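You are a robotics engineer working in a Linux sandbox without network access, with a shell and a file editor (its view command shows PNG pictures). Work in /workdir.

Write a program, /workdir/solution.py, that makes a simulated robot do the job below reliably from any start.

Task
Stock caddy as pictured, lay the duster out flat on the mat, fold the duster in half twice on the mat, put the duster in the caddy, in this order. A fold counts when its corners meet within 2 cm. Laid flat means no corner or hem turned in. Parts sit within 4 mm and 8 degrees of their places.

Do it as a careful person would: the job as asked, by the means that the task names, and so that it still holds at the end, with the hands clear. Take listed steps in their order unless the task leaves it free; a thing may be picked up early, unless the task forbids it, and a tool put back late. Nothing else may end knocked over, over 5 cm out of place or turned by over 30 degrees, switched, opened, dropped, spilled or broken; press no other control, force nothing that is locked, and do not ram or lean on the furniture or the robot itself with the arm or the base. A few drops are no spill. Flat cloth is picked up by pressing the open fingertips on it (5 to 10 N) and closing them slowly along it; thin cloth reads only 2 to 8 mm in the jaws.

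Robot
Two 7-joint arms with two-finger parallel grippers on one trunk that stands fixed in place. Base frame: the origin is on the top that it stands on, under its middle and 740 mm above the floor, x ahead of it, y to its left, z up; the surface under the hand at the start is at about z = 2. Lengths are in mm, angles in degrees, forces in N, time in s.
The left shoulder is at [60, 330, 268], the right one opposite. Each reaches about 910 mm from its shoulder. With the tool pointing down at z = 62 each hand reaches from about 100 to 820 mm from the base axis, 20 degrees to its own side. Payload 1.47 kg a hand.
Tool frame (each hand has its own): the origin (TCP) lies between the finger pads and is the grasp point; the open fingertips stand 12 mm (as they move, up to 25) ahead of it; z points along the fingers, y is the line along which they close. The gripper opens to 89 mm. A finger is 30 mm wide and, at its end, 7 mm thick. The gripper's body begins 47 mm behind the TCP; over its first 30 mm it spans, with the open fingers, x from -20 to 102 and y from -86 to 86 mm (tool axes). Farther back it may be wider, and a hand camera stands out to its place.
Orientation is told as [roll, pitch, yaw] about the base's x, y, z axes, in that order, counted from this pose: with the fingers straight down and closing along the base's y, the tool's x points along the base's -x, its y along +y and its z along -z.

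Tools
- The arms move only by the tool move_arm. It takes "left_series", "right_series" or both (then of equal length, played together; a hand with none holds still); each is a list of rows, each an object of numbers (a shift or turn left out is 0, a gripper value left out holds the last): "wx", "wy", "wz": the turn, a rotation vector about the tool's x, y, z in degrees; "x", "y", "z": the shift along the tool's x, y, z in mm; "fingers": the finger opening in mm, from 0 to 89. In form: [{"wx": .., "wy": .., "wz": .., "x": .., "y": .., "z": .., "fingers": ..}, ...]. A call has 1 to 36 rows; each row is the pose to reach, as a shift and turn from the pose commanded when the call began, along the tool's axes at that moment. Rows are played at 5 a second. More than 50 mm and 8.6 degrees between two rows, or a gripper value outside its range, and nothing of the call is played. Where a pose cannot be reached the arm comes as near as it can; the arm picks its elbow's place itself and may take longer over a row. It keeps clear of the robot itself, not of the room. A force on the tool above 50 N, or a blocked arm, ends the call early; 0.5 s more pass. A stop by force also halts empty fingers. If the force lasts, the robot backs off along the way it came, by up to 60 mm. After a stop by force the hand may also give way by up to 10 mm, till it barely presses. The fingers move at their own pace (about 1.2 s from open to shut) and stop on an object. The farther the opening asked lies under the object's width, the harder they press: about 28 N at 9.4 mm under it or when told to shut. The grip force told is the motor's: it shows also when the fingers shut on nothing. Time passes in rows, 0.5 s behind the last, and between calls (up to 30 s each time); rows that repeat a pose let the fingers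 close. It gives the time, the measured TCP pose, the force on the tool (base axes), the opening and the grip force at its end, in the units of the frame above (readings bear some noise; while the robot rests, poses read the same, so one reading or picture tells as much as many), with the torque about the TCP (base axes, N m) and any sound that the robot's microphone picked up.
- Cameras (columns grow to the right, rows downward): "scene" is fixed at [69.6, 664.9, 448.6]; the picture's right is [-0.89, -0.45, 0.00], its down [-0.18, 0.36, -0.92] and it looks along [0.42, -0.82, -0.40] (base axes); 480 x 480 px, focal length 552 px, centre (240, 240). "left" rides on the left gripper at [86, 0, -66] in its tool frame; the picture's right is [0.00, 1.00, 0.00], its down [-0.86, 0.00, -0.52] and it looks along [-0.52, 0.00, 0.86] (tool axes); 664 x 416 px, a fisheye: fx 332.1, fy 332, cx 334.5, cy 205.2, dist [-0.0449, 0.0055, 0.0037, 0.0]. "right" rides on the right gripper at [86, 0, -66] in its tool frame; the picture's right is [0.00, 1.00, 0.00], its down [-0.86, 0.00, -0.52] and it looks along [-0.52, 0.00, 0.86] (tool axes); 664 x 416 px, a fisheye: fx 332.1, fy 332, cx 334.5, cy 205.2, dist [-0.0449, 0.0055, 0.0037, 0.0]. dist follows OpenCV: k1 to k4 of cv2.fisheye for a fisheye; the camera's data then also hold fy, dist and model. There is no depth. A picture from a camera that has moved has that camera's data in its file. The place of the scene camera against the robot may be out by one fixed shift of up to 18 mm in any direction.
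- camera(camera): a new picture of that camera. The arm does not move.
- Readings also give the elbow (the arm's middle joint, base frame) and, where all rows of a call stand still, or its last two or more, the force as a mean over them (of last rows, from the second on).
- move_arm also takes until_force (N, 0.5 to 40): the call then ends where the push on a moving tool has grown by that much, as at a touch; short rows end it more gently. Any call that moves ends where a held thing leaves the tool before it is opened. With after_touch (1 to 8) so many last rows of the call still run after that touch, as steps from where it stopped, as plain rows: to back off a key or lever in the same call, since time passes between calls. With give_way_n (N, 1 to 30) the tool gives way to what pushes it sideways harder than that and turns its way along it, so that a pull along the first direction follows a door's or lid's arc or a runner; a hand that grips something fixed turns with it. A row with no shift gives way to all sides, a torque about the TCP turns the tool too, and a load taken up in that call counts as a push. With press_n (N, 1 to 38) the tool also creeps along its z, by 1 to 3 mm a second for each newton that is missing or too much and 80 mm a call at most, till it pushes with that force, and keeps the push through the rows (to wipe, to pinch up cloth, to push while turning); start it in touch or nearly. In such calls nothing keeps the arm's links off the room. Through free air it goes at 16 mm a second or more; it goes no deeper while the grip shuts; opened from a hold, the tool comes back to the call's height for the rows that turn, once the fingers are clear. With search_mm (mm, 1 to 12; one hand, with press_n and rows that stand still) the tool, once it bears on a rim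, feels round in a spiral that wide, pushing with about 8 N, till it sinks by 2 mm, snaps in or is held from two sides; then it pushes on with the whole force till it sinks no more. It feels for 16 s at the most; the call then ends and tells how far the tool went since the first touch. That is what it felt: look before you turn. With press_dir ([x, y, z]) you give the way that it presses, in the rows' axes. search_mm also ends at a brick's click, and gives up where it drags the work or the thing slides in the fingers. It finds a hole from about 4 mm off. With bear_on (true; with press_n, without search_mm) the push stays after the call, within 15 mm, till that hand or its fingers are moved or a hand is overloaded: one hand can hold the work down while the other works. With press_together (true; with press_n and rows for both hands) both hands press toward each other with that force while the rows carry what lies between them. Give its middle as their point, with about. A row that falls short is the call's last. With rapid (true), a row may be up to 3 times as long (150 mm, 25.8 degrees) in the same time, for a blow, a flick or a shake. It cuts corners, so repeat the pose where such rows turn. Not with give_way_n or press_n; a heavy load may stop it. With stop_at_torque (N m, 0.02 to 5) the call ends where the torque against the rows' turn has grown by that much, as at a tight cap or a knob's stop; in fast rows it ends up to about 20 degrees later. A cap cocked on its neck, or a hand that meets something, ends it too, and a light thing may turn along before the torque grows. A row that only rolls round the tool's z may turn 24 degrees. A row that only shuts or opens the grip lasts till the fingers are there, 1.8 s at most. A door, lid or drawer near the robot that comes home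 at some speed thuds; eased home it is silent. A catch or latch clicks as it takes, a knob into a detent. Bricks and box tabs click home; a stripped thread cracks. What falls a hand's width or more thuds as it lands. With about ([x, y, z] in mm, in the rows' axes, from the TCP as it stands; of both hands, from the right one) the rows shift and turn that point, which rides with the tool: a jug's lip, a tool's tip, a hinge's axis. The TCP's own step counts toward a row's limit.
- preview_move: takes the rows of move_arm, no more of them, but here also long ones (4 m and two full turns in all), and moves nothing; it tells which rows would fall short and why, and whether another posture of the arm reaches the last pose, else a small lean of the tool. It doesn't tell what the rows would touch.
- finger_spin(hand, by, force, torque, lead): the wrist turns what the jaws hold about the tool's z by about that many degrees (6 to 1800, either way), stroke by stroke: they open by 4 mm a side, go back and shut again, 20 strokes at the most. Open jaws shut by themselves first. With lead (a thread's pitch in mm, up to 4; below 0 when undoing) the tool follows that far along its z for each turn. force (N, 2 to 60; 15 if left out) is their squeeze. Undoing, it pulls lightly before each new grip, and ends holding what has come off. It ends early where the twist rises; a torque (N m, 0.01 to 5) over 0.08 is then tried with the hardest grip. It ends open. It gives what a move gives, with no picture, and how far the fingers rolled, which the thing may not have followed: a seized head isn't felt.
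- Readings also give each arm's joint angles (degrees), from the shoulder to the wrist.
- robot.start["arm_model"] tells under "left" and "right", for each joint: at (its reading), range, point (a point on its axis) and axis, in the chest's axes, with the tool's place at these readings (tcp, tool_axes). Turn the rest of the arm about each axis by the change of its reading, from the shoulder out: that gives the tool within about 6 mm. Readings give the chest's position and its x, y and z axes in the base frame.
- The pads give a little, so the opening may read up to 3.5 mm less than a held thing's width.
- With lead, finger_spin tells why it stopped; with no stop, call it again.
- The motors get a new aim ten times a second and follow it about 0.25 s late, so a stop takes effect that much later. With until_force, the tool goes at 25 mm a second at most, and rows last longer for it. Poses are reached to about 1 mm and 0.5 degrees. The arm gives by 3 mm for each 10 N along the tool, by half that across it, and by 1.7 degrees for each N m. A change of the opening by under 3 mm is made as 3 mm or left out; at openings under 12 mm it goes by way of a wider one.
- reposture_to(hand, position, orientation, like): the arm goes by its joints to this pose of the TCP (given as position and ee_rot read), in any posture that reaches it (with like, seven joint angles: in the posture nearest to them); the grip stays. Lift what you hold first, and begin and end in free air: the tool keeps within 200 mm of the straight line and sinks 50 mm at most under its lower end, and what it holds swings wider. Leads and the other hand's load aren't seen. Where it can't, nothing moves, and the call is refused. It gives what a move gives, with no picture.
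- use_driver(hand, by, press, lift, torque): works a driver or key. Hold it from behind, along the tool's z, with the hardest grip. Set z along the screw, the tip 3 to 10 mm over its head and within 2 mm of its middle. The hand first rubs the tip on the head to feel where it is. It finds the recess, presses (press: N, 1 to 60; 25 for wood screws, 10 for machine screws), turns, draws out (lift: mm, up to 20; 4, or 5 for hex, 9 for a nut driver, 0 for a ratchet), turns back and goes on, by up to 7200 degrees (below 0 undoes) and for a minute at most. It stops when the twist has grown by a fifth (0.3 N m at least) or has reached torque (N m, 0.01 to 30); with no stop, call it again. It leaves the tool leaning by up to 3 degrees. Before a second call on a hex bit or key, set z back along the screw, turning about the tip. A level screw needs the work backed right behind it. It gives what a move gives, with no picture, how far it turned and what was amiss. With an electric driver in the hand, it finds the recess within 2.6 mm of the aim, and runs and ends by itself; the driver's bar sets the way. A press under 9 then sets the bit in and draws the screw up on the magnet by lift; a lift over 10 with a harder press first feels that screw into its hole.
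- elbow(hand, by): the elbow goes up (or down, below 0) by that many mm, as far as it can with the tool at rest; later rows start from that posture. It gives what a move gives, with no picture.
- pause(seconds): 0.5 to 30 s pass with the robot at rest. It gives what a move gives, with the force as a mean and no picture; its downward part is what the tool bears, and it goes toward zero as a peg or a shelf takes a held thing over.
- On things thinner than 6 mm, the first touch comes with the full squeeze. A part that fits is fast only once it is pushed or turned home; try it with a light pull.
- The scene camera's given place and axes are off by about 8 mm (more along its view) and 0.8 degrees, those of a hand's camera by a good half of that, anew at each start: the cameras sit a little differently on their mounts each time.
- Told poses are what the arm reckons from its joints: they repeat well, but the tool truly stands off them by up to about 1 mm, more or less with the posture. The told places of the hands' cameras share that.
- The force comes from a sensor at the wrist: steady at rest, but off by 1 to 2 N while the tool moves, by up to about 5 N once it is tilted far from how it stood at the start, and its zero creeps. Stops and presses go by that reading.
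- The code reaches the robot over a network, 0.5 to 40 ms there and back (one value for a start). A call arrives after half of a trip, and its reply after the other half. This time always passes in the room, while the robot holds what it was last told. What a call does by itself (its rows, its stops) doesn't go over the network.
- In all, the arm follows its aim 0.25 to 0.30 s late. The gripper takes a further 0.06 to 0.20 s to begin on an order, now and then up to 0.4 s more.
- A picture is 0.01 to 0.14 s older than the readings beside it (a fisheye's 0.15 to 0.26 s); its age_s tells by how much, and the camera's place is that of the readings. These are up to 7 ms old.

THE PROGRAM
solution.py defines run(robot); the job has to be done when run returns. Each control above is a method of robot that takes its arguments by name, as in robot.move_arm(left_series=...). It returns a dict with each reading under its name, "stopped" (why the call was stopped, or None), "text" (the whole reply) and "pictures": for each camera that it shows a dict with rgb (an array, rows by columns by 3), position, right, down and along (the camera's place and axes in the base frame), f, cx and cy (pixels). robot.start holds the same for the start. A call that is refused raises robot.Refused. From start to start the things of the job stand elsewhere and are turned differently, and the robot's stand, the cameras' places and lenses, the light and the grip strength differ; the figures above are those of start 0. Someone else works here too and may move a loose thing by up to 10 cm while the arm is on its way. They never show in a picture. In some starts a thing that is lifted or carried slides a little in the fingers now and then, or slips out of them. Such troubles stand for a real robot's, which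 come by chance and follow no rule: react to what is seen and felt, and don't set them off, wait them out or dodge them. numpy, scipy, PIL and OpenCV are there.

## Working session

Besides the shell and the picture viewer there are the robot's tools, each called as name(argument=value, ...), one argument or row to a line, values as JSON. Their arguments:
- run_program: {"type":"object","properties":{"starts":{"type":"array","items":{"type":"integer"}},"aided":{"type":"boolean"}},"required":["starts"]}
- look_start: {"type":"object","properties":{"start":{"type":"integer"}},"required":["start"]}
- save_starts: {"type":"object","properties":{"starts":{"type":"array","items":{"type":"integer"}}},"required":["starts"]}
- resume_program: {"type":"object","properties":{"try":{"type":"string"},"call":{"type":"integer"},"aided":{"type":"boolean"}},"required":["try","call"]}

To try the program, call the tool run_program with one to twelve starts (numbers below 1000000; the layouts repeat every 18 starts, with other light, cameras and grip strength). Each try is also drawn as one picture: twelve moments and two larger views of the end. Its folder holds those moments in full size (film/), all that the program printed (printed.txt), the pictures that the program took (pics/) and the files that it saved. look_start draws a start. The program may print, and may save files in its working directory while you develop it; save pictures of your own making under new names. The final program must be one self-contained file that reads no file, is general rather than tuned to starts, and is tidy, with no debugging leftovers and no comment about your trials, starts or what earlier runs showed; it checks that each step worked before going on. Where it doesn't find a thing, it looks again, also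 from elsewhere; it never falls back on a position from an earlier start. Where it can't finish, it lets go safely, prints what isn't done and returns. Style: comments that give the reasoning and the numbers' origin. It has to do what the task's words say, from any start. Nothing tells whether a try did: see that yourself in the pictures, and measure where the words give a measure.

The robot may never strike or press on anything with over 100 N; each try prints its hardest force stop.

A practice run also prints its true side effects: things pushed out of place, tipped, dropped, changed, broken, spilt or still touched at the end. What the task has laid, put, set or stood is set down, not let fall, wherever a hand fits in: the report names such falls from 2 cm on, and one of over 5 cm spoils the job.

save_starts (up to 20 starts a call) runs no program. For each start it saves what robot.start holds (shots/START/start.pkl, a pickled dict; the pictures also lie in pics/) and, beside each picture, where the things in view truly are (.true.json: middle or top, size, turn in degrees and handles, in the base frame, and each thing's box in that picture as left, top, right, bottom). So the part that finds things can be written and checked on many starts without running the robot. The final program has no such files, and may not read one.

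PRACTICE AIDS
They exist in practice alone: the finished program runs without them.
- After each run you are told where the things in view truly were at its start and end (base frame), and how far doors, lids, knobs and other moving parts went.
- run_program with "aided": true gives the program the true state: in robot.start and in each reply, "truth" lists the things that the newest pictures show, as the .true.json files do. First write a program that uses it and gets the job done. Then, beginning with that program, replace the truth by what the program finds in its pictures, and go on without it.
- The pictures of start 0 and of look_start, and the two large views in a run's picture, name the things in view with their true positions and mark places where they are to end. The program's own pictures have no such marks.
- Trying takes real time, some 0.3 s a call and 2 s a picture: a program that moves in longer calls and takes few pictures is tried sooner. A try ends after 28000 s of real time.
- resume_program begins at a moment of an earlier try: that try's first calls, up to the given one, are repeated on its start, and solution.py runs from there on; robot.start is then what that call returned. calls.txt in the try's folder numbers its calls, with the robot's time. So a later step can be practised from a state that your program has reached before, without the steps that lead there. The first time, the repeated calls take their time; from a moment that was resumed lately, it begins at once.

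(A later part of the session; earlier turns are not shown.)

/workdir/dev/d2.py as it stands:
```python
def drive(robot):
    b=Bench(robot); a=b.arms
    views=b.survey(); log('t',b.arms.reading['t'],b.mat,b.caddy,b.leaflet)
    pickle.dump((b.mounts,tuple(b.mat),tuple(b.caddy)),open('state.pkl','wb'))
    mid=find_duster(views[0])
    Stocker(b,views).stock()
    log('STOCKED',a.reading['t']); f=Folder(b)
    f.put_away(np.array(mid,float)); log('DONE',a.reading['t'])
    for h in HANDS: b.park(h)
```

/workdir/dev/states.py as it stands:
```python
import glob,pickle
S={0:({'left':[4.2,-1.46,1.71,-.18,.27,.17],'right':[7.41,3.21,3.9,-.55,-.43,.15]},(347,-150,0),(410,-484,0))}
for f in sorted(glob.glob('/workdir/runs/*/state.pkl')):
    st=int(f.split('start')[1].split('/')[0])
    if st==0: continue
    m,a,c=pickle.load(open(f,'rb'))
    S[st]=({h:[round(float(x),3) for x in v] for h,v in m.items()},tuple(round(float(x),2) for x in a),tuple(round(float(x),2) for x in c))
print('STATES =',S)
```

```bash
cd /workdir/dev && wc -l p[0-9]_*.py q[0-9]_*.py dbg.py d2.py && cat mk.sh && cat p0_*.py p1_*.py
```

```text
    64 p0_head.py
   247 p1_motion.py
   159 p2_view.py
   147 p3_fix.py
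   173 p4_items.py
   162 p5_bench.py
   334 p6_stock.py
   124 p7_sheet.py
   224 p8_hands.py
   228 p9_lay.py
   122 q0_flat.py
   147 q1_fold.py
    40 dbg.py
     9 d2.py
  2180 total
#!/bin/sh
# development build: all parts, the logging helpers and a driver
cd /workdir; python3 dev/states.py > /tmp/states.py; cat dev/p[0-9]_*.py dev/q[0-9]_*.py dev/dbg.py /tmp/states.py "$@" > solution.py 2>/dev/null; python3 -m py_compile solution.py && date
"""Stock the cleaning caddy, lay the duster flat, fold it twice and put it in the caddy.

Lengths are in mm, angles in degrees, forces in N, all in the base frame.
"""
from collections import namedtuple
from functools import cache, partial
from itertools import permutations, product

import cv2
import numpy as np
from scipy import ndimage
from scipy.optimize import least_squares, minimize
from scipy.spatial.transform import Rotation

HANDS = ("left", "right")
UP = np.array([0.0, 0.0, 1.0])


class Trouble(Exception):
    """A step that did not work out."""


def other(hand):
    return "left" if hand == "right" else "right"


def unit(v):
    v = np.asarray(v, float)
    return v / (np.linalg.norm(v, axis=-1, keepdims=True) + 1e-12)


def dist(a, b):
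    return float(np.linalg.norm(np.subtract(a, b)))


def heading(v):
    return float(np.degrees(np.arctan2(v[1], v[0])))


def bearing(angle):
    """The level unit vector with that heading."""
    return np.array([np.cos(np.radians(angle)), np.sin(np.radians(angle))])


def leftward(v):
    """A level vector turned by a quarter turn to the left."""
    v = np.asarray(v, float)
    return np.stack([-v[..., 1], v[..., 0]], -1)


def wrap(angle, about=0.0, period=360.0):
    return about + (angle - about + period / 2) % period - period / 2


def at_height(xy, z):
    xy = np.asarray(xy, float)[..., :2]
    return np.concatenate([xy, np.broadcast_to(z, xy.shape[:-1])[..., None]], -1)


def turn(vector):
    """The rotation matrix of a rotation vector in degrees."""
    return Rotation.from_rotvec(np.asarray(vector, float), degrees=True).as_matrix()


# ---------------------------------------------------------------------------------------------
# Poses and motion
# ---------------------------------------------------------------------------------------------

TOOL_DOWN = np.diag([-1.0, 1.0, -1.0])    # the tool's axes at roll = pitch = yaw = 0
CAMERA_AT = np.array([86.0, 0.0, -66.0])  # a hand camera in its tool frame
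CAMERA_TILT = 31.0                        # it looks this far across the tool's z
ROW_TURN = 8.0                            # a row may turn 8.6 degrees
WRIST_RANGE = 165.0                       # the last joint ends at 175 degrees
OPEN = 89.0
# From the arm model: the sixth joint lies 247 mm behind the TCP and 76 mm aside, toward the base,
# and the elbow's range lets it be 139 to 648 mm from the shoulder.
WRIST_BEHIND, WRIST_OFFSET, STRETCH = 247.0, 76.0, (135.0, 640.0)
SHOULDER_Z, UPPER_ARM, FOREARM = 268.0, 298.0, 351.0


class Pose(namedtuple("Pose", "position yaw lean")):
    """A tool pose: fingers down, turned by yaw, then leant by a level rotation vector."""

    def __new__(cls, position, yaw, lean=(0.0, 0.0)):
        return super().__new__(cls, np.array(position, float), float(yaw), np.array(lean, float))

    @property
    def axes(self):
        return turn([*self.lean, 0.0]) @ turn([0.0, 0.0, self.yaw]) @ TOOL_DOWN

    @classmethod
    def from_axes(cls, position, axes):
        pivot = np.cross(-UP, axes[:, 2])
        angle = np.degrees(np.arctan2(np.linalg.norm(pivot), -axes[2, 2]))
        lean = angle * unit(pivot)
        return cls(position, heading(-(turn(-lean) @ axes)[:, 0]), lean[:2])

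    def moved(self, shift):
        return Pose(self.position + shift, self.yaw, self.lean)

    def at(self, position):
        return Pose(position, self.yaw, self.lean)

    def at_z(self, z):
        return self.at(at_height(self.position, z))

    def toward(self, other, share):
        return Pose(*(a + share * (b - a) for a, b in zip(self, other)))


def lean_toward(direction, angle):
    """The lean that makes the fingers point that far toward a level direction."""
    return -angle * leftward(unit(np.asarray(direction)[:2]))


def camera_pose(camera, yaw, tilt=CAMERA_TILT):
    """The tool pose that puts its camera at a point; with the full tilt it looks straight down."""
    pose = Pose(camera, yaw, lean_toward(bearing(yaw), -tilt))
    return pose.moved(-pose.axes @ CAMERA_AT)


def tip_reach(opening):
    """How far the fingertips stand ahead of the TCP: 12 when open, 25 when shut, along an arc."""
    return float(np.interp(opening, [0, 20, 40, 60, 75, 89], [25.0, 24.5, 23.0, 20.0, 16.5, 12.0]))


class Arms:
    """Both arms, driven by absolute poses; keeps the newest readings."""

    def __init__(self, robot):
        self.robot = robot
        self.reading = dict(robot.start)
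        self.stopped = None
        self.base = {h: np.array(robot.start["arm_model"][h]["point"][0][:2]) for h in HANDS}
        self.aim = {h: self.pose(h) for h in HANDS}  # the pose last commanded, which rows count from

    def call(self, control, **arguments):
        try:
            reply = getattr(self.robot, control)(**arguments)
        except self.robot.Refused as why:
            raise Trouble(f"{control} was refused: {why}") from None
        self.reading.update(reply)
        self.stopped = reply["stopped"]
        return reply

    def opening(self, hand):
        return self.reading[hand + "_opening"]

    def squeeze(self, hand):
        return self.reading[hand + "_finger_force"]

    def force(self, hand):
        return np.array(self.reading[hand + "_force"])

    def torque(self, hand):
        return np.array(self.reading[hand + "_ft_torque"])

    def radius(self, hand, point):
        return dist(point[:2], self.base[hand])

    def mid_yaw(self, hand, point):
        """The yaw that has the last joint in mid-range: the camera faces away from the arm's base."""
        return heading(point[:2] - self.base[hand]) + (180.0 if hand == "left" else -180.0)

    def wrist(self, hand, point, yaw):
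        """About how far from its middle the last joint stands at such a pose."""
        return abs(wrap(yaw - self.mid_yaw(hand, np.asarray(point))))

    def stretch(self, hand, pose):
        """How far the upright arm's sixth joint is from its shoulder."""
        flange = pose.position - WRIST_BEHIND * pose.axes[:, 2]
        return float(np.hypot(self.radius(hand, flange) - WRIST_OFFSET, flange[2] - SHOULDER_Z))

    def ease(self, hand, pose):
        """How far a pose is from the limits of the upright arm, in mm or degrees; below 0 it is beyond one."""
        flange, stretch = pose.position - WRIST_BEHIND * pose.axes[:, 2], self.stretch(hand, pose)
        return min(self.radius(hand, flange) - 160, stretch - STRETCH[0], STRETCH[1] - stretch,
                   WRIST_RANGE - self.wrist(hand, flange, pose.yaw))

    def drawn_in(self, hand, pose):
        """The pose, moved toward the arm's base as far as it takes to reach it at its height."""
        inward = at_height(unit(self.base[hand] - pose.position[:2]), 0.0)
        while self.stretch(hand, pose) > STRETCH[1] and self.radius(hand, pose.position) > 400:
            pose = pose.moved(3 * inward)
        return pose

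    def spheres(self, hand, pose):
        """Middles and radii of spheres round the upright arm; the joints' housings stand out sideways."""
        shoulder = at_height(self.base[hand], SHOULDER_Z)
        flange = pose.position - WRIST_BEHIND * pose.axes[:, 2]
        outward = at_height(unit((flange - shoulder)[:2]), 0.0)
        wrist = flange - WRIST_OFFSET * unit(outward - pose.axes[:, 2] * (outward @ pose.axes[:, 2]))
        stretch, line = dist(wrist, shoulder), unit(wrist - shoulder)
        along = np.clip((stretch ** 2 + UPPER_ARM ** 2 - FOREARM ** 2) / (2 * stretch), -UPPER_ARM, UPPER_ARM)
        elbow = shoulder + along * line + np.sqrt(UPPER_ARM ** 2 - along ** 2) * np.cross(line, np.cross(UP, outward))
        middles = [*np.linspace(shoulder, shoulder - UP * 200, 3), *np.linspace(shoulder, elbow, 4)[1:],
                   *np.linspace(elbow, wrist, 5)[1:], *np.linspace(flange, pose.position, 4),
                   *(pose.position + pose.axes @ part for part in (CAMERA_AT, (0, 45, -50), (0, -45, -50)))]
        return np.array(middles), np.array([140, 65, 65, 100, 100, 110, 70, 70, 70, 90, 55, 55, 55, 30, 35, 40, 40])

    def gap(self, **poses):
        """The room between the arms, with the hands at these poses or else where they are."""
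        (a, ra), (b, rb) = (self.spheres(h, poses.get(h, self.aim[h])) for h in HANDS)
        return float((np.linalg.norm(a[:, None] - b, axis=2) - ra[:, None] - rb).min())

    def pose(self, hand):
        """The measured pose. Its yaw counts whole turns, so that no move winds past the wrist's stop."""
        axes = Rotation.from_euler("xyz", self.reading[hand + "_ee_rot"], degrees=True).as_matrix()
        pose = Pose.from_axes(self.reading[hand + "_position"], axes @ TOOL_DOWN)
        joint = self.reading[hand + "_joint angles"][6] * (1 if hand == "left" else -1)
        return Pose(pose.position, wrap(pose.yaw, self.mid_yaw(hand, pose.position) + joint), pose.lean)

    def unwound(self, hand, pose):
        return Pose(pose.position, wrap(pose.yaw, self.mid_yaw(hand, pose.position)), pose.lean)

    def rows(self, hand, poses, fingers=None):
        now = self.aim[hand]
        back = now.axes.T
        rows = []
        for pose in poses:
            shift = back @ (pose.position - now.position)
            twist = Rotation.from_matrix(back @ pose.axes).as_rotvec(degrees=True)
            row = dict(zip(("x", "y", "z", "wx", "wy", "wz"), map(float, (*shift, *twist))))
            rows.append(row if fingers is None else dict(row, fingers=float(fingers)))
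        return rows

    def follow(self, paths, step=45.0, fingers=None, **options):
        """Move through way poses, {hand: [pose, ...]}, `step` mm a row; two hands keep in step."""
        tracks = {h: [self.aim[h]] for h in paths}
        for goals in zip(*paths.values()):
            legs = {h: (tracks[h][-1], self.unwound(h, goal)) for h, goal in zip(paths, goals)}
            count = int(np.ceil(max(max(
                dist(a.position, b.position) / step,
                np.hypot(b.yaw - a.yaw, dist(a.lean, b.lean) * 1.1) / ROW_TURN, 0.01)
                for a, b in legs.values())))
            for h, (a, b) in legs.items():
                tracks[h] += [a.toward(b, k / count) for k in range(1, count + 1)]
        tracks = {h: track[1:] for h, track in tracks.items()}
        while True:
            # A call has 36 rows at most, and its turn must stay under half a revolution.
            count = min(36, *(len(track) for track in tracks.values()))
            while any(abs(track[count - 1].yaw - track[0].yaw) > 150 for track in tracks.values()):
                count -= 1
            series = {h + "_series": self.rows(h, track[:count], fingers) for h, track in tracks.items()}
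            self.call("move_arm", **series, **options)
            ends = {h: track[count - 1] for h, track in tracks.items()}
            tracks = {h: track[count:] for h, track in tracks.items()}
            self.track_aims(ends)
            if self.stopped or any(self.missed(h, end) for h, end in ends.items()):
                return False
            if not any(tracks.values()):
                return True

    def track_aims(self, goals):
        """The arm ends up to 1 mm beside its aim, at random; so trust the goal, unless it gave up on it."""
        for hand, goal in goals.items():
            now = self.pose(hand)
            goal = Pose(goal.position, wrap(goal.yaw, now.yaw), goal.lean)
            off = self.stopped or dist(now.position, goal.position) > 4 or self.missed(hand, goal)
            self.aim[hand] = goal.toward(now, 1.0 if off else 0.2)

    def missed(self, hand, goal):
        now = self.pose(hand)
        twist = np.degrees(Rotation.from_matrix(now.axes.T @ goal.axes).magnitude())
        return dist(now.position, goal.position) > 8 or twist > 4

    def go(self, hand, *poses, **options):
        self.go_both({hand: poses}, **options)

    def go_both(self, paths, **options):
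        if not self.follow(paths, **options):
            raise Trouble(f"{' and '.join(paths)} hand did not arrive: {self.stopped or 'out of reach'}")

    def can_reach(self, hand, *poses):
        """Ask the robot whether the way through these poses is open to the arm."""
        track = [self.aim[hand]]
        for pose in poses:
            a, b = track[-1], self.unwound(hand, pose)
            count = int(abs(b.yaw - a.yaw) // 60) + 1
            track += [a.toward(b, k / count) for k in range(1, count + 1)]
        reply = self.robot.preview_move(**{hand + "_series": self.rows(hand, track[1:])})
        return "fall short" not in reply["text"]

    def square_up(self, hand, tolerance=30.0):
        """Undo the elbow's drift, which brings joints to their stops and swings the wrist toward the other arm."""
        joints, pose = self.reading[hand + "_joint angles"], self.aim[hand]
        if max(abs(joints[2]), abs(joints[4])) > tolerance:
            side = 1 if hand == "left" else -1
            upright = [-side * heading(pose.position[:2] - self.base[hand]), 0.0, 0.0, joints[3], 0.0, joints[5],
                       side * (pose.yaw - self.mid_yaw(hand, pose.position))]
            angles = Rotation.from_matrix(pose.axes @ TOOL_DOWN).as_euler("xyz", degrees=True)
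            t=self.reading['t']  #DBG
            try:
                self.call("reposture_to", hand=hand, position=pose.position.tolist(), orientation=angles.tolist(),
                          like=[float(angle) for angle in upright])
            except Trouble as why:
                log(why)  #DBG
                return
            show(self,hand,'squared from %s in %.1f'%(np.round(joints),self.reading['t']-t))  #DBG
            self.track_aims({hand: pose})

    def set_fingers(self, hands, opening, **options):
        self.call("move_arm", **{h + "_series": [{"fingers": float(opening)}] for h in hands}, **options)

    def press(self, rows, force, **options):
        """Play rows, {hand: [row, ...]}, while the tools press along their z; they end where that took them."""
        reply = self.call("move_arm", **{h + "_series": rows[h] for h in rows}, press_n=force, **options)
        self.aim.update({h: self.pose(h) for h in rows})
        return reply
```

```bash
cd /workdir/dev && cat p7_*.py p8_*.py
```

```text
# ---------------------------------------------------------------------------------------------
# Seeing the duster
# ---------------------------------------------------------------------------------------------

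SIDE = 274.0     # the duster is square; this is how it measures in a picture, lying flat
CLOTH_Z = 3.0    # the height of its outline where it lies flat

# A corner of the outline: its two hems leave it `ahead` (counterclockwise) and `behind`, the cloth ends
# `blunt` mm short of where they meet, and `flaw` is small where it looks like one of the cloth's own.
Corner = namedtuple("Corner", "point index ahead behind blunt flaw")


def duster_mask(view):
    return view.colour((36, 60), sat=(0.42, 1.0), val=(0.08, 9.0))


def find_duster(view):
    """The middle of the largest yellow patch on the table, or None."""
    found = patches(TABLE.draw(view, duster_mask(view), 15.0) > 0.5, 4000 / TABLE.cell ** 2)
    return TABLE.points[found[0]].mean(0) if found else None


class Sheet:
    """The duster as a view from above shows it: its outline and its corners."""

    def __init__(self, view, middle, z=CLOTH_Z):
        self.view = view
        self.grid = grid = Grid(middle - 300, middle + 300, 1.0)
        rgb = grid.draw(view, view.rgb, z)
        near = ndimage.binary_dilation(patches(grid.draw(view, duster_mask(view), z) > 0.5, 1)[0], iterations=4)
        # Red less blue, as a share of both, is 0.5 on the cloth in light and shade, and 0 on the table.
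        yellow = ndimage.gaussian_filter((rgb[..., 0] - rgb[..., 2]) / (rgb[..., 0] + rgb[..., 2] + 0.02), 0.8)
        self.mask = ndimage.binary_fill_holes(patches(near & (yellow > 0.45 * np.median(yellow[near])), 1)[0])
        self.share = float(self.mask.sum()) / SIDE ** 2
        self.middle = grid.points[self.mask].mean(0)
        self.depth = ndimage.distance_transform_edt(self.mask)
        self.outline = self.evenly(grid.outline(self.mask))
        outward = -leftward(self.along(np.arange(len(self.outline)), 4))
        self.whole = view.sees(at_height(self.outline + 6 * outward, z)).mean() > 0.98
        # The smallest rectangle round it; of its four turns, the one nearest to the robot's own.
        centre, _, angle = cv2.minAreaRect(self.outline.astype(np.float32))
        self.box = Frame(*centre, wrap(angle, period=90))
        self.size = np.ptp(self.box.local(self.outline), axis=0)
        # What sticks out along its diagonals: far right, far left, near left and near right.
        self.quad = np.array([self.outline[np.argmax(self.outline @ bearing(self.box.angle + diagonal))]
                              for diagonal in (-45, 45, 135, 225)])
        # Hem 0 is the far one; the left, the near and the right one follow.
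        self.hems = np.linalg.norm(np.roll(self.quad, -1, axis=0) - self.quad, axis=1)
        self.corners = self.find_corners()
        self.sharp = [any(c.flaw < 2.3 and c.blunt < 9 and dist(c.point, tip) < 14 for c in self.corners)
                      for tip in self.quad]

    @staticmethod
    def evenly(points):
        """A closed outline, smoothed, counterclockwise and with a point every mm."""
        points = ndimage.gaussian_filter1d(points, 1.2, axis=0, mode="wrap")
        if np.sum(leftward(points) * np.roll(points, -1, 0)) < 0:
            points = points[::-1]
        points = np.vstack([points, points[:1]])
        way = np.concatenate([[0], np.cumsum(np.linalg.norm(np.diff(points, axis=0), axis=1))])
        return np.column_stack([np.interp(np.arange(0, way[-1], 1.0), way, points[:, k]) for k in range(2)])

    def at(self, index):
        return self.outline[np.asarray(index, int) % len(self.outline)]

    def along(self, index, span=8):
        return unit(self.at(np.add(index, span)) - self.at(np.subtract(index, span)))

    def inside(self, point, inset):
        """The place nearest to a point that lies so far inside the outline."""
        deep = self.grid.points[self.depth >= min(inset, self.depth.max())]
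        return deep[np.argmin(np.linalg.norm(deep - point, axis=1))]

    def share_beyond(self, point, direction):
        """How much of the cloth's area shows beyond a point, in that direction."""
        return float(np.sum((self.grid.points[self.mask][::16] - point) @ direction > 0)) * 16 / SIDE ** 2

    def tips(self):
        """Where the outline sticks out: the corners of its hull."""
        hull = cv2.convexHull(self.outline.astype(np.float32))
        return cv2.approxPolyDP(hull, 6.0, True)[:, 0].astype(float)

    def bends(self, span):
        """By how much the outline turns left at each of its points, from `span` before it to `span` after."""
        index = np.arange(len(self.outline))
        before, after = self.along(index - span, span - 1), self.along(index + span, span - 1)
        bend = np.degrees(np.arctan2(np.sum(leftward(before) * after, 1), np.sum(before * after, 1)))
        return ndimage.gaussian_filter1d(bend, span / 3.5, mode="wrap")

    def line(self, first, last):
        """The line through a stretch of outline: a point, the direction and how far the stretch strays."""
        points = self.at(np.arange(min(first, last), max(first, last)))
        middle = points.mean(0)
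        direction = np.linalg.svd(points - middle, full_matrices=False)[2][0]
        direction *= np.sign(direction @ (self.at(last) - self.at(first)))
        return middle, direction, float(np.std((points - middle) @ leftward(direction)))

    def find_corners(self):
        """The outline's convex bends, best first: sharp ones, and at a coarser scale those with a curled tip."""
        found = []
        for span, near, far, tip, penalty in ((7, 5, 32, 2.0, 0.0), (24, 24, 70, 17.0, 0.8)):
            bend = self.bends(span)
            for k in np.flatnonzero((bend > 45) & (bend == ndimage.maximum_filter1d(bend, 4 * span, mode="wrap"))):
                (a, u, stray_a), (b, v, stray_b) = self.line(k + near, k + far), self.line(k - near, k - far)
                angle = np.degrees(np.arccos(np.clip(u @ v, -1, 1)))
                if 40 < angle < 135:
                    point = a + u * np.linalg.solve(np.column_stack([u, -v]), b - a)[0]
                    blunt = np.linalg.norm(self.at(np.arange(k - near - 3, k + near + 4)) - point, axis=1).min()
                    flaw = abs(angle - 90) / 12 + max(blunt - tip, 0) / 1.5 + max(stray_a, stray_b) + penalty
                    found.append(Corner(point, int(k), u, v, float(blunt), float(flaw)))
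        corners = []
        for corner in sorted(found, key=lambda corner: corner.flaw):
            if all(dist(corner.point, better.point) > 28 for better in corners):
                corners.append(corner)
        return corners

    def is_flat(self):
        """Whether it shows all of its square. The least that can be turned in, a strip 23 mm wide or a
        corner cut that far back, shortens a side or blunts a corner; a ridge leaves a notch in the outline."""
        blunt = (self.size - np.abs(2 * self.box.local(self.quad))).sum(1) / 2
        notch = (self.size / 2 - np.abs(self.box.local(self.outline))).min(1)
        self.dbg=(self.hems.round(),blunt.round(),notch.max().round(1),''.join('.S'[int(v)] for v in self.sharp))  #DBG
        return self.whole and self.hems.min() > SIDE - 16 and blunt.max() < 16 and notch.max() < 12

# ---------------------------------------------------------------------------------------------
# Handling the duster
# ---------------------------------------------------------------------------------------------

PINCH = 30.0        # the opening from which a pleat is pinched up beside a hem
PINCH_FORCE = 8.0   # within the 5 to 10 N advised
LIGHT_FORCE = 3.0   # enough for the fingertips to take the cloth along
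INSET = 22.0        # this far inside a hem, both open fingertips stand on the cloth
SIDES = {"left": 1, "right": -1}
CLEAR_Z = 110.0     # an empty hand passes over the duster at this height
FIRM_PLEAT = 1.55   # a pleat reads 2 mm in the jaws; what reads less is a bare edge, and slips


def tips_at(point, z, yaw, lean=(0.0, 0.0)):
    """The pose that has the shut fingertips at height z over a point."""
    pose = Pose(at_height(point, z), yaw, lean)
    return pose.moved(-tip_reach(0) * pose.axes[:, 2])


def touching(point, yaw, lean=(0.0, 0.0)):
    """The pose that has the fingertips on the cloth; leaning, they stand on one end of their 30 mm edge."""
    pose = tips_at(point, CLOTH_Z, yaw, lean)
    return pose.moved(15 * pose.axes[:, 0] * np.clip(10 * pose.axes[2, 0], -1, 1))


def closing_rows(opening, step):
    """Rows that shut the fingers slowly. The tiny shifts make them timed; plain ones would close at full speed."""
    openings = [*np.arange(opening - step, 11, -step), 6.0, 0.0, 0.0, 0.0]
    return [{"fingers": float(f), "z": 0.01 * k} for k, f in enumerate(openings)]


def middle_of(station):
    return np.mean([pose.position[:2] for pose in station.values()], axis=0)


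class ClothHands:
    """The moves that all work on the duster is made of. A station is a pose for each hand that takes part."""

    def __init__(self, bench):
        self.bench, self.arms = bench, bench.arms

    def leeway(self, stations, opening=PINCH):
        """How far a series of stations stays from the arms' limits, the furniture and the other arm."""
        arms, margins = self.arms, []
        # A hand that holds the cloth can't unwind its wrist on the way.
        wound = {h: arms.unwound(h, pose).yaw - pose.yaw for h, pose in stations[0].items()}
        between = [{h: a[h].toward(b[h], share) for h in a} for a, b in zip(stations, stations[1:])
                   for share in np.linspace(0, 1, 2 + int(dist(middle_of(a), middle_of(b)) // 25))[1:-1]]
        for station in stations + between:
            margins.append(arms.gap(**{h: station.get(h, self.bench.parking(h)) for h in HANDS}))
            for hand, pose in station.items():
                points = hand_points(pose, opening)
                margins += [arms.ease(hand, pose), self.bench.room(points), self.bench.caddy_room(points),
                            WRIST_RANGE - abs(pose.yaw + wound[hand] - arms.mid_yaw(hand, pose.position))]
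            if min(margins) < 0:
                break
        return min(margins)

    def best(self, plans, opening=PINCH):
        """Of (merit, stations, plan), the plan of most merit that the arms have room for, or None.

        Checking the room takes time, so `stations` is a function that gives them. 20 mm of room is plenty.
        """
        most, chosen = -np.inf, None
        for merit, stations, plan in sorted(plans, key=lambda plan: -plan[0]):
            if merit > most and (room := self.leeway(stations(), opening)) > 0:
                if merit - max(20 - room, 0) / 10 > most:
                    most, chosen = merit - max(20 - room, 0) / 10, plan
        return chosen

    def viewpoint(self, hand, eye):
        """The pose for a view from `eye`, or from near it, that is clear of all else and needs least turning."""
        options = []
        for aside in ((0, 0, 0), (70, 0, 0), (70, -70, 0), (70, 70, 0), (140, 0, 0), (140, -100, 0)):
            for yaw in range(0, 360, 15):
                # With this tilt what lies under the camera shows above the picture's middle, clear of the fingers.
                tilt = 23.0 + np.degrees(bearing(yaw) @ aside[:2] / eye[2])
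                pose = self.arms.unwound(hand, camera_pose(eye + aside, yaw, tilt))
                options.append((abs(pose.yaw - self.arms.aim[hand].yaw) + 3 * np.linalg.norm(aside)
                                + 30 * max(30 - self.leeway([{hand: pose}], OPEN), 0), pose))
        return min(options, key=lambda option: option[0])[1]

    def look(self, middle, height=430.0, z=CLOTH_Z):
        """The duster, seen from straight above; where it isn't, the mat and the table beside it are tried."""
        places = [self.bench.mat.world(place) for place in ((0, 0), (0, 350), (-60, -300), (200, 400))]
        sheet = None
        for _ in range(3 + len(places)):
            hand = "left" if middle[1] > -260 and self.arms.radius("left", middle) > 260 else "right"
            self.bench.park(other(hand))
            self.bench.move(hand, self.viewpoint(hand, at_height(middle, height)), CLEAR_Z, fingers=OPEN)
            view = self.bench.look(hand)
            found = find_duster(view)
            if found is not None:
                sheet = Sheet(view, found, z)
                if dist(sheet.middle, middle[:2]) < (100 if sheet.whole else 15):
                    break
                middle = sheet.middle
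            elif places:
                middle, height = places.pop(0), 480.0
        if not sheet:
            raise Trouble("the duster was not found")
        pw(self.arms,'LOOK %.2f'%sheet.share)  #DBG
        log('   ',sheet.is_flat(),*sheet.dbg,np.array(sheet.box).round(),sheet.size.round(),[round(c.flaw,1) for c in sheet.corners if c.flaw<5])  #DBG
        return sheet

    def approach(self, station, opening, holding):
        """Bring the hands down until their fingertips touch the cloth; gives the torques felt before that."""
        arms = self.arms
        if not holding:
            for hand in set(HANDS) - set(station):
                self.bench.park(hand)
            # Each hand may stand where the other has to go; then one clears out first.
            if len(station) == 2 and max(arms.gap(**{h: station[h].at_z(CLEAR_Z)}) for h in HANDS) < 60:
                self.bench.park("left")
        for hand in sorted(station, key=lambda h: -arms.gap(**{h: station[h]})):
            self.bench.move(hand, station[hand].at_z(CLEAR_Z), CLEAR_Z, fingers=opening)
            arms.square_up(hand)
        arms.go_both({h: [pose.moved(UP * 45)] for h, pose in station.items()})
        arms.call("pause", seconds=0.5)
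        idle = {h: arms.torque(h) for h in station}
        for hand, pose in station.items():
            arms.follow({hand: [pose.moved(UP * -8)]}, step=5.0, until_force=2.5)
        return idle

    def pinch(self, station, opening=PINCH, holding=()):
        """Press the open fingertips on the cloth and close them along it; gives the hands that stayed empty."""
        arms = self.arms
        self.level(self.approach(station, opening, holding), opening)
        arms.press(dict.fromkeys(station, closing_rows(opening, 3.0)), PINCH_FORCE)
        o=[arms.opening(h) for h in station]  #DBG
        # Friction under the fingertips can stall them short of the pleat; they shut once the push is off.
        arms.follow({h: [arms.aim[h].moved(UP * z) for z in (2, 4, 5, 5, 5)] for h in station}, fingers=0)
        pw(arms,'pinched %s'%o)  #DBG
        return [hand for hand in station if not self.holds(hand, FIRM_PLEAT)]

    def level(self, idle, opening):
        """Tilt the pressing hands till both fingertips bear.

        A third of a degree lifts one of them off; across a step between layers it takes several degrees.
        """
        arms = self.arms
        tilts, steps, turned = (dict.fromkeys(idle, value) for value in (0.0, 0.0, False))
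        L=[]  #DBG
        for _ in range(6):
            arms.press({h: [{"wx": tilt}] * 3 for h, tilt in tilts.items()}, PINCH_FORCE)
            for h in idle:
                # The load's lever, as a share of the way from the middle to a fingertip.
                uneven = (arms.torque(h) - idle[h]) @ arms.aim[h].axes[:, 0] * 1000 / PINCH_FORCE / (opening / 2 + 3)
                L.append('%s%.1f'%(h[0],uneven))  #DBG
                tilts[h] = 0.0
                if abs(uneven) > 0.5:
                    turned[h] |= uneven * steps[h] < 0
                    size = np.clip(abs(steps[h]) * (0.5 if turned[h] else 2.0), 0.35, 2.0)
                    tilts[h] = steps[h] = float(size * np.sign(uneven))
            if not any(tilts.values()):
                break
        log('  level',*L)  #DBG

    def holds(self, hand, least=0.9):
        return self.arms.opening(hand) > least

    def carry(self, stations, step=28.0):
        self.arms.go_both({h: [station[h] for station in stations] for h in stations[0]}, step=step)
        if not all(self.holds(hand) for hand in stations[0]):
            raise Trouble("the duster slipped out")

    def rise(self, hands):
        self.arms.go_both({h: [self.arms.aim[h].at_z(max(CLEAR_Z, self.arms.aim[h].position[2]))] for h in hands})

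    def release(self, hands, opening=40.0):
        """Open the fingers lightly pressed on the cloth, which spreads the pleat out again."""
        self.arms.press(dict.fromkeys(hands, [{"fingers": f} for f in (0.0, 0.0, opening)]), LIGHT_FORCE)
        pw(self.arms,'released')  #DBG
        self.rise(hands)

    def tauten(self, most):
        """Draw the hands apart, by `most` at most, until the cloth between them is just taut; gives by how much."""
        arms = self.arms
        before = arms.aim["left"].position - arms.aim["right"].position
        along, gained = at_height(unit(before[:2]), 0.0), 0.0
        arms.call("pause", seconds=0.5)
        slack = (arms.force("right") - arms.force("left")) @ along / 2
        for _ in range(4):
            arms.follow({h: [arms.aim[h].moved(side * (most - gained) / 2 * along)] for h, side in SIDES.items()},
                        step=4.0, until_force=2.0)
            stopped = arms.stopped
            arms.call("pause", seconds=0.5)
            gained = (arms.aim["left"].position - arms.aim["right"].position - before) @ along
            tension = (arms.force("right") - arms.force("left")) @ along / 2 - slack
            log('  taut %.0f + %.0f of %.0f tension %.1f (%.1f)'%(before@along,gained,most,tension,slack),bool(stopped))  #DBG
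            # The sensor errs by as much while the tool moves, so only a pull that lasts at rest counts.
            if tension > 0.6 or not stopped:
                break
        # The two arms give by 0.3 mm for each newton.
        return gained - 2.0 - 0.6 * tension

    def set_down(self):
        """After a mishap: lay down whatever still hangs from a hand, and let go of it there."""
        arms = self.arms
        for hand in HANDS:
            now = arms.aim[hand]
            if arms.opening(hand) < 20 and self.holds(hand) and now.position[2] > 60:
                ends = [tips_at(now.position[:2] + reach * bearing(way), 15.0, now.yaw)
                        for reach in (0.8 * now.position[2], 0.4 * now.position[2], 0.0) for way in range(0, 360, 30)]
                if not self.holds(other(hand)) or arms.opening(other(hand)) > 20:
                    self.bench.park(other(hand))
                arms.follow({hand: [next((end for end in ends if self.leeway([{hand: end}]) > 15), ends[-1])]})
        arms.set_fingers(HANDS, 40.0)
        self.rise(HANDS)

    def slide(self, start, end):
        """Press the shut fingertips on the cloth and draw it over the table, from one station to another."""
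        arms = self.arms
        self.approach(start, 0.0, ())
        arms.press({h: [{"z": 0.0}] * 2 for h in start}, LIGHT_FORCE)
        shifts = {h: end[h].position - start[h].position for h in start}
        count = min(int(max(map(np.linalg.norm, shifts.values())) // 12) + 1, 35)
        shares = [*np.arange(1, count + 1) / count, 1.0]
        arms.press({h: arms.rows(h, [arms.aim[h].moved(shifts[h] * share) for share in shares]) for h in start},
                   LIGHT_FORCE)
        pw(arms,'slid %s %s'%(arms.stopped,[arms.force(h) for h in start]))  #DBG
        self.rise(start)
```

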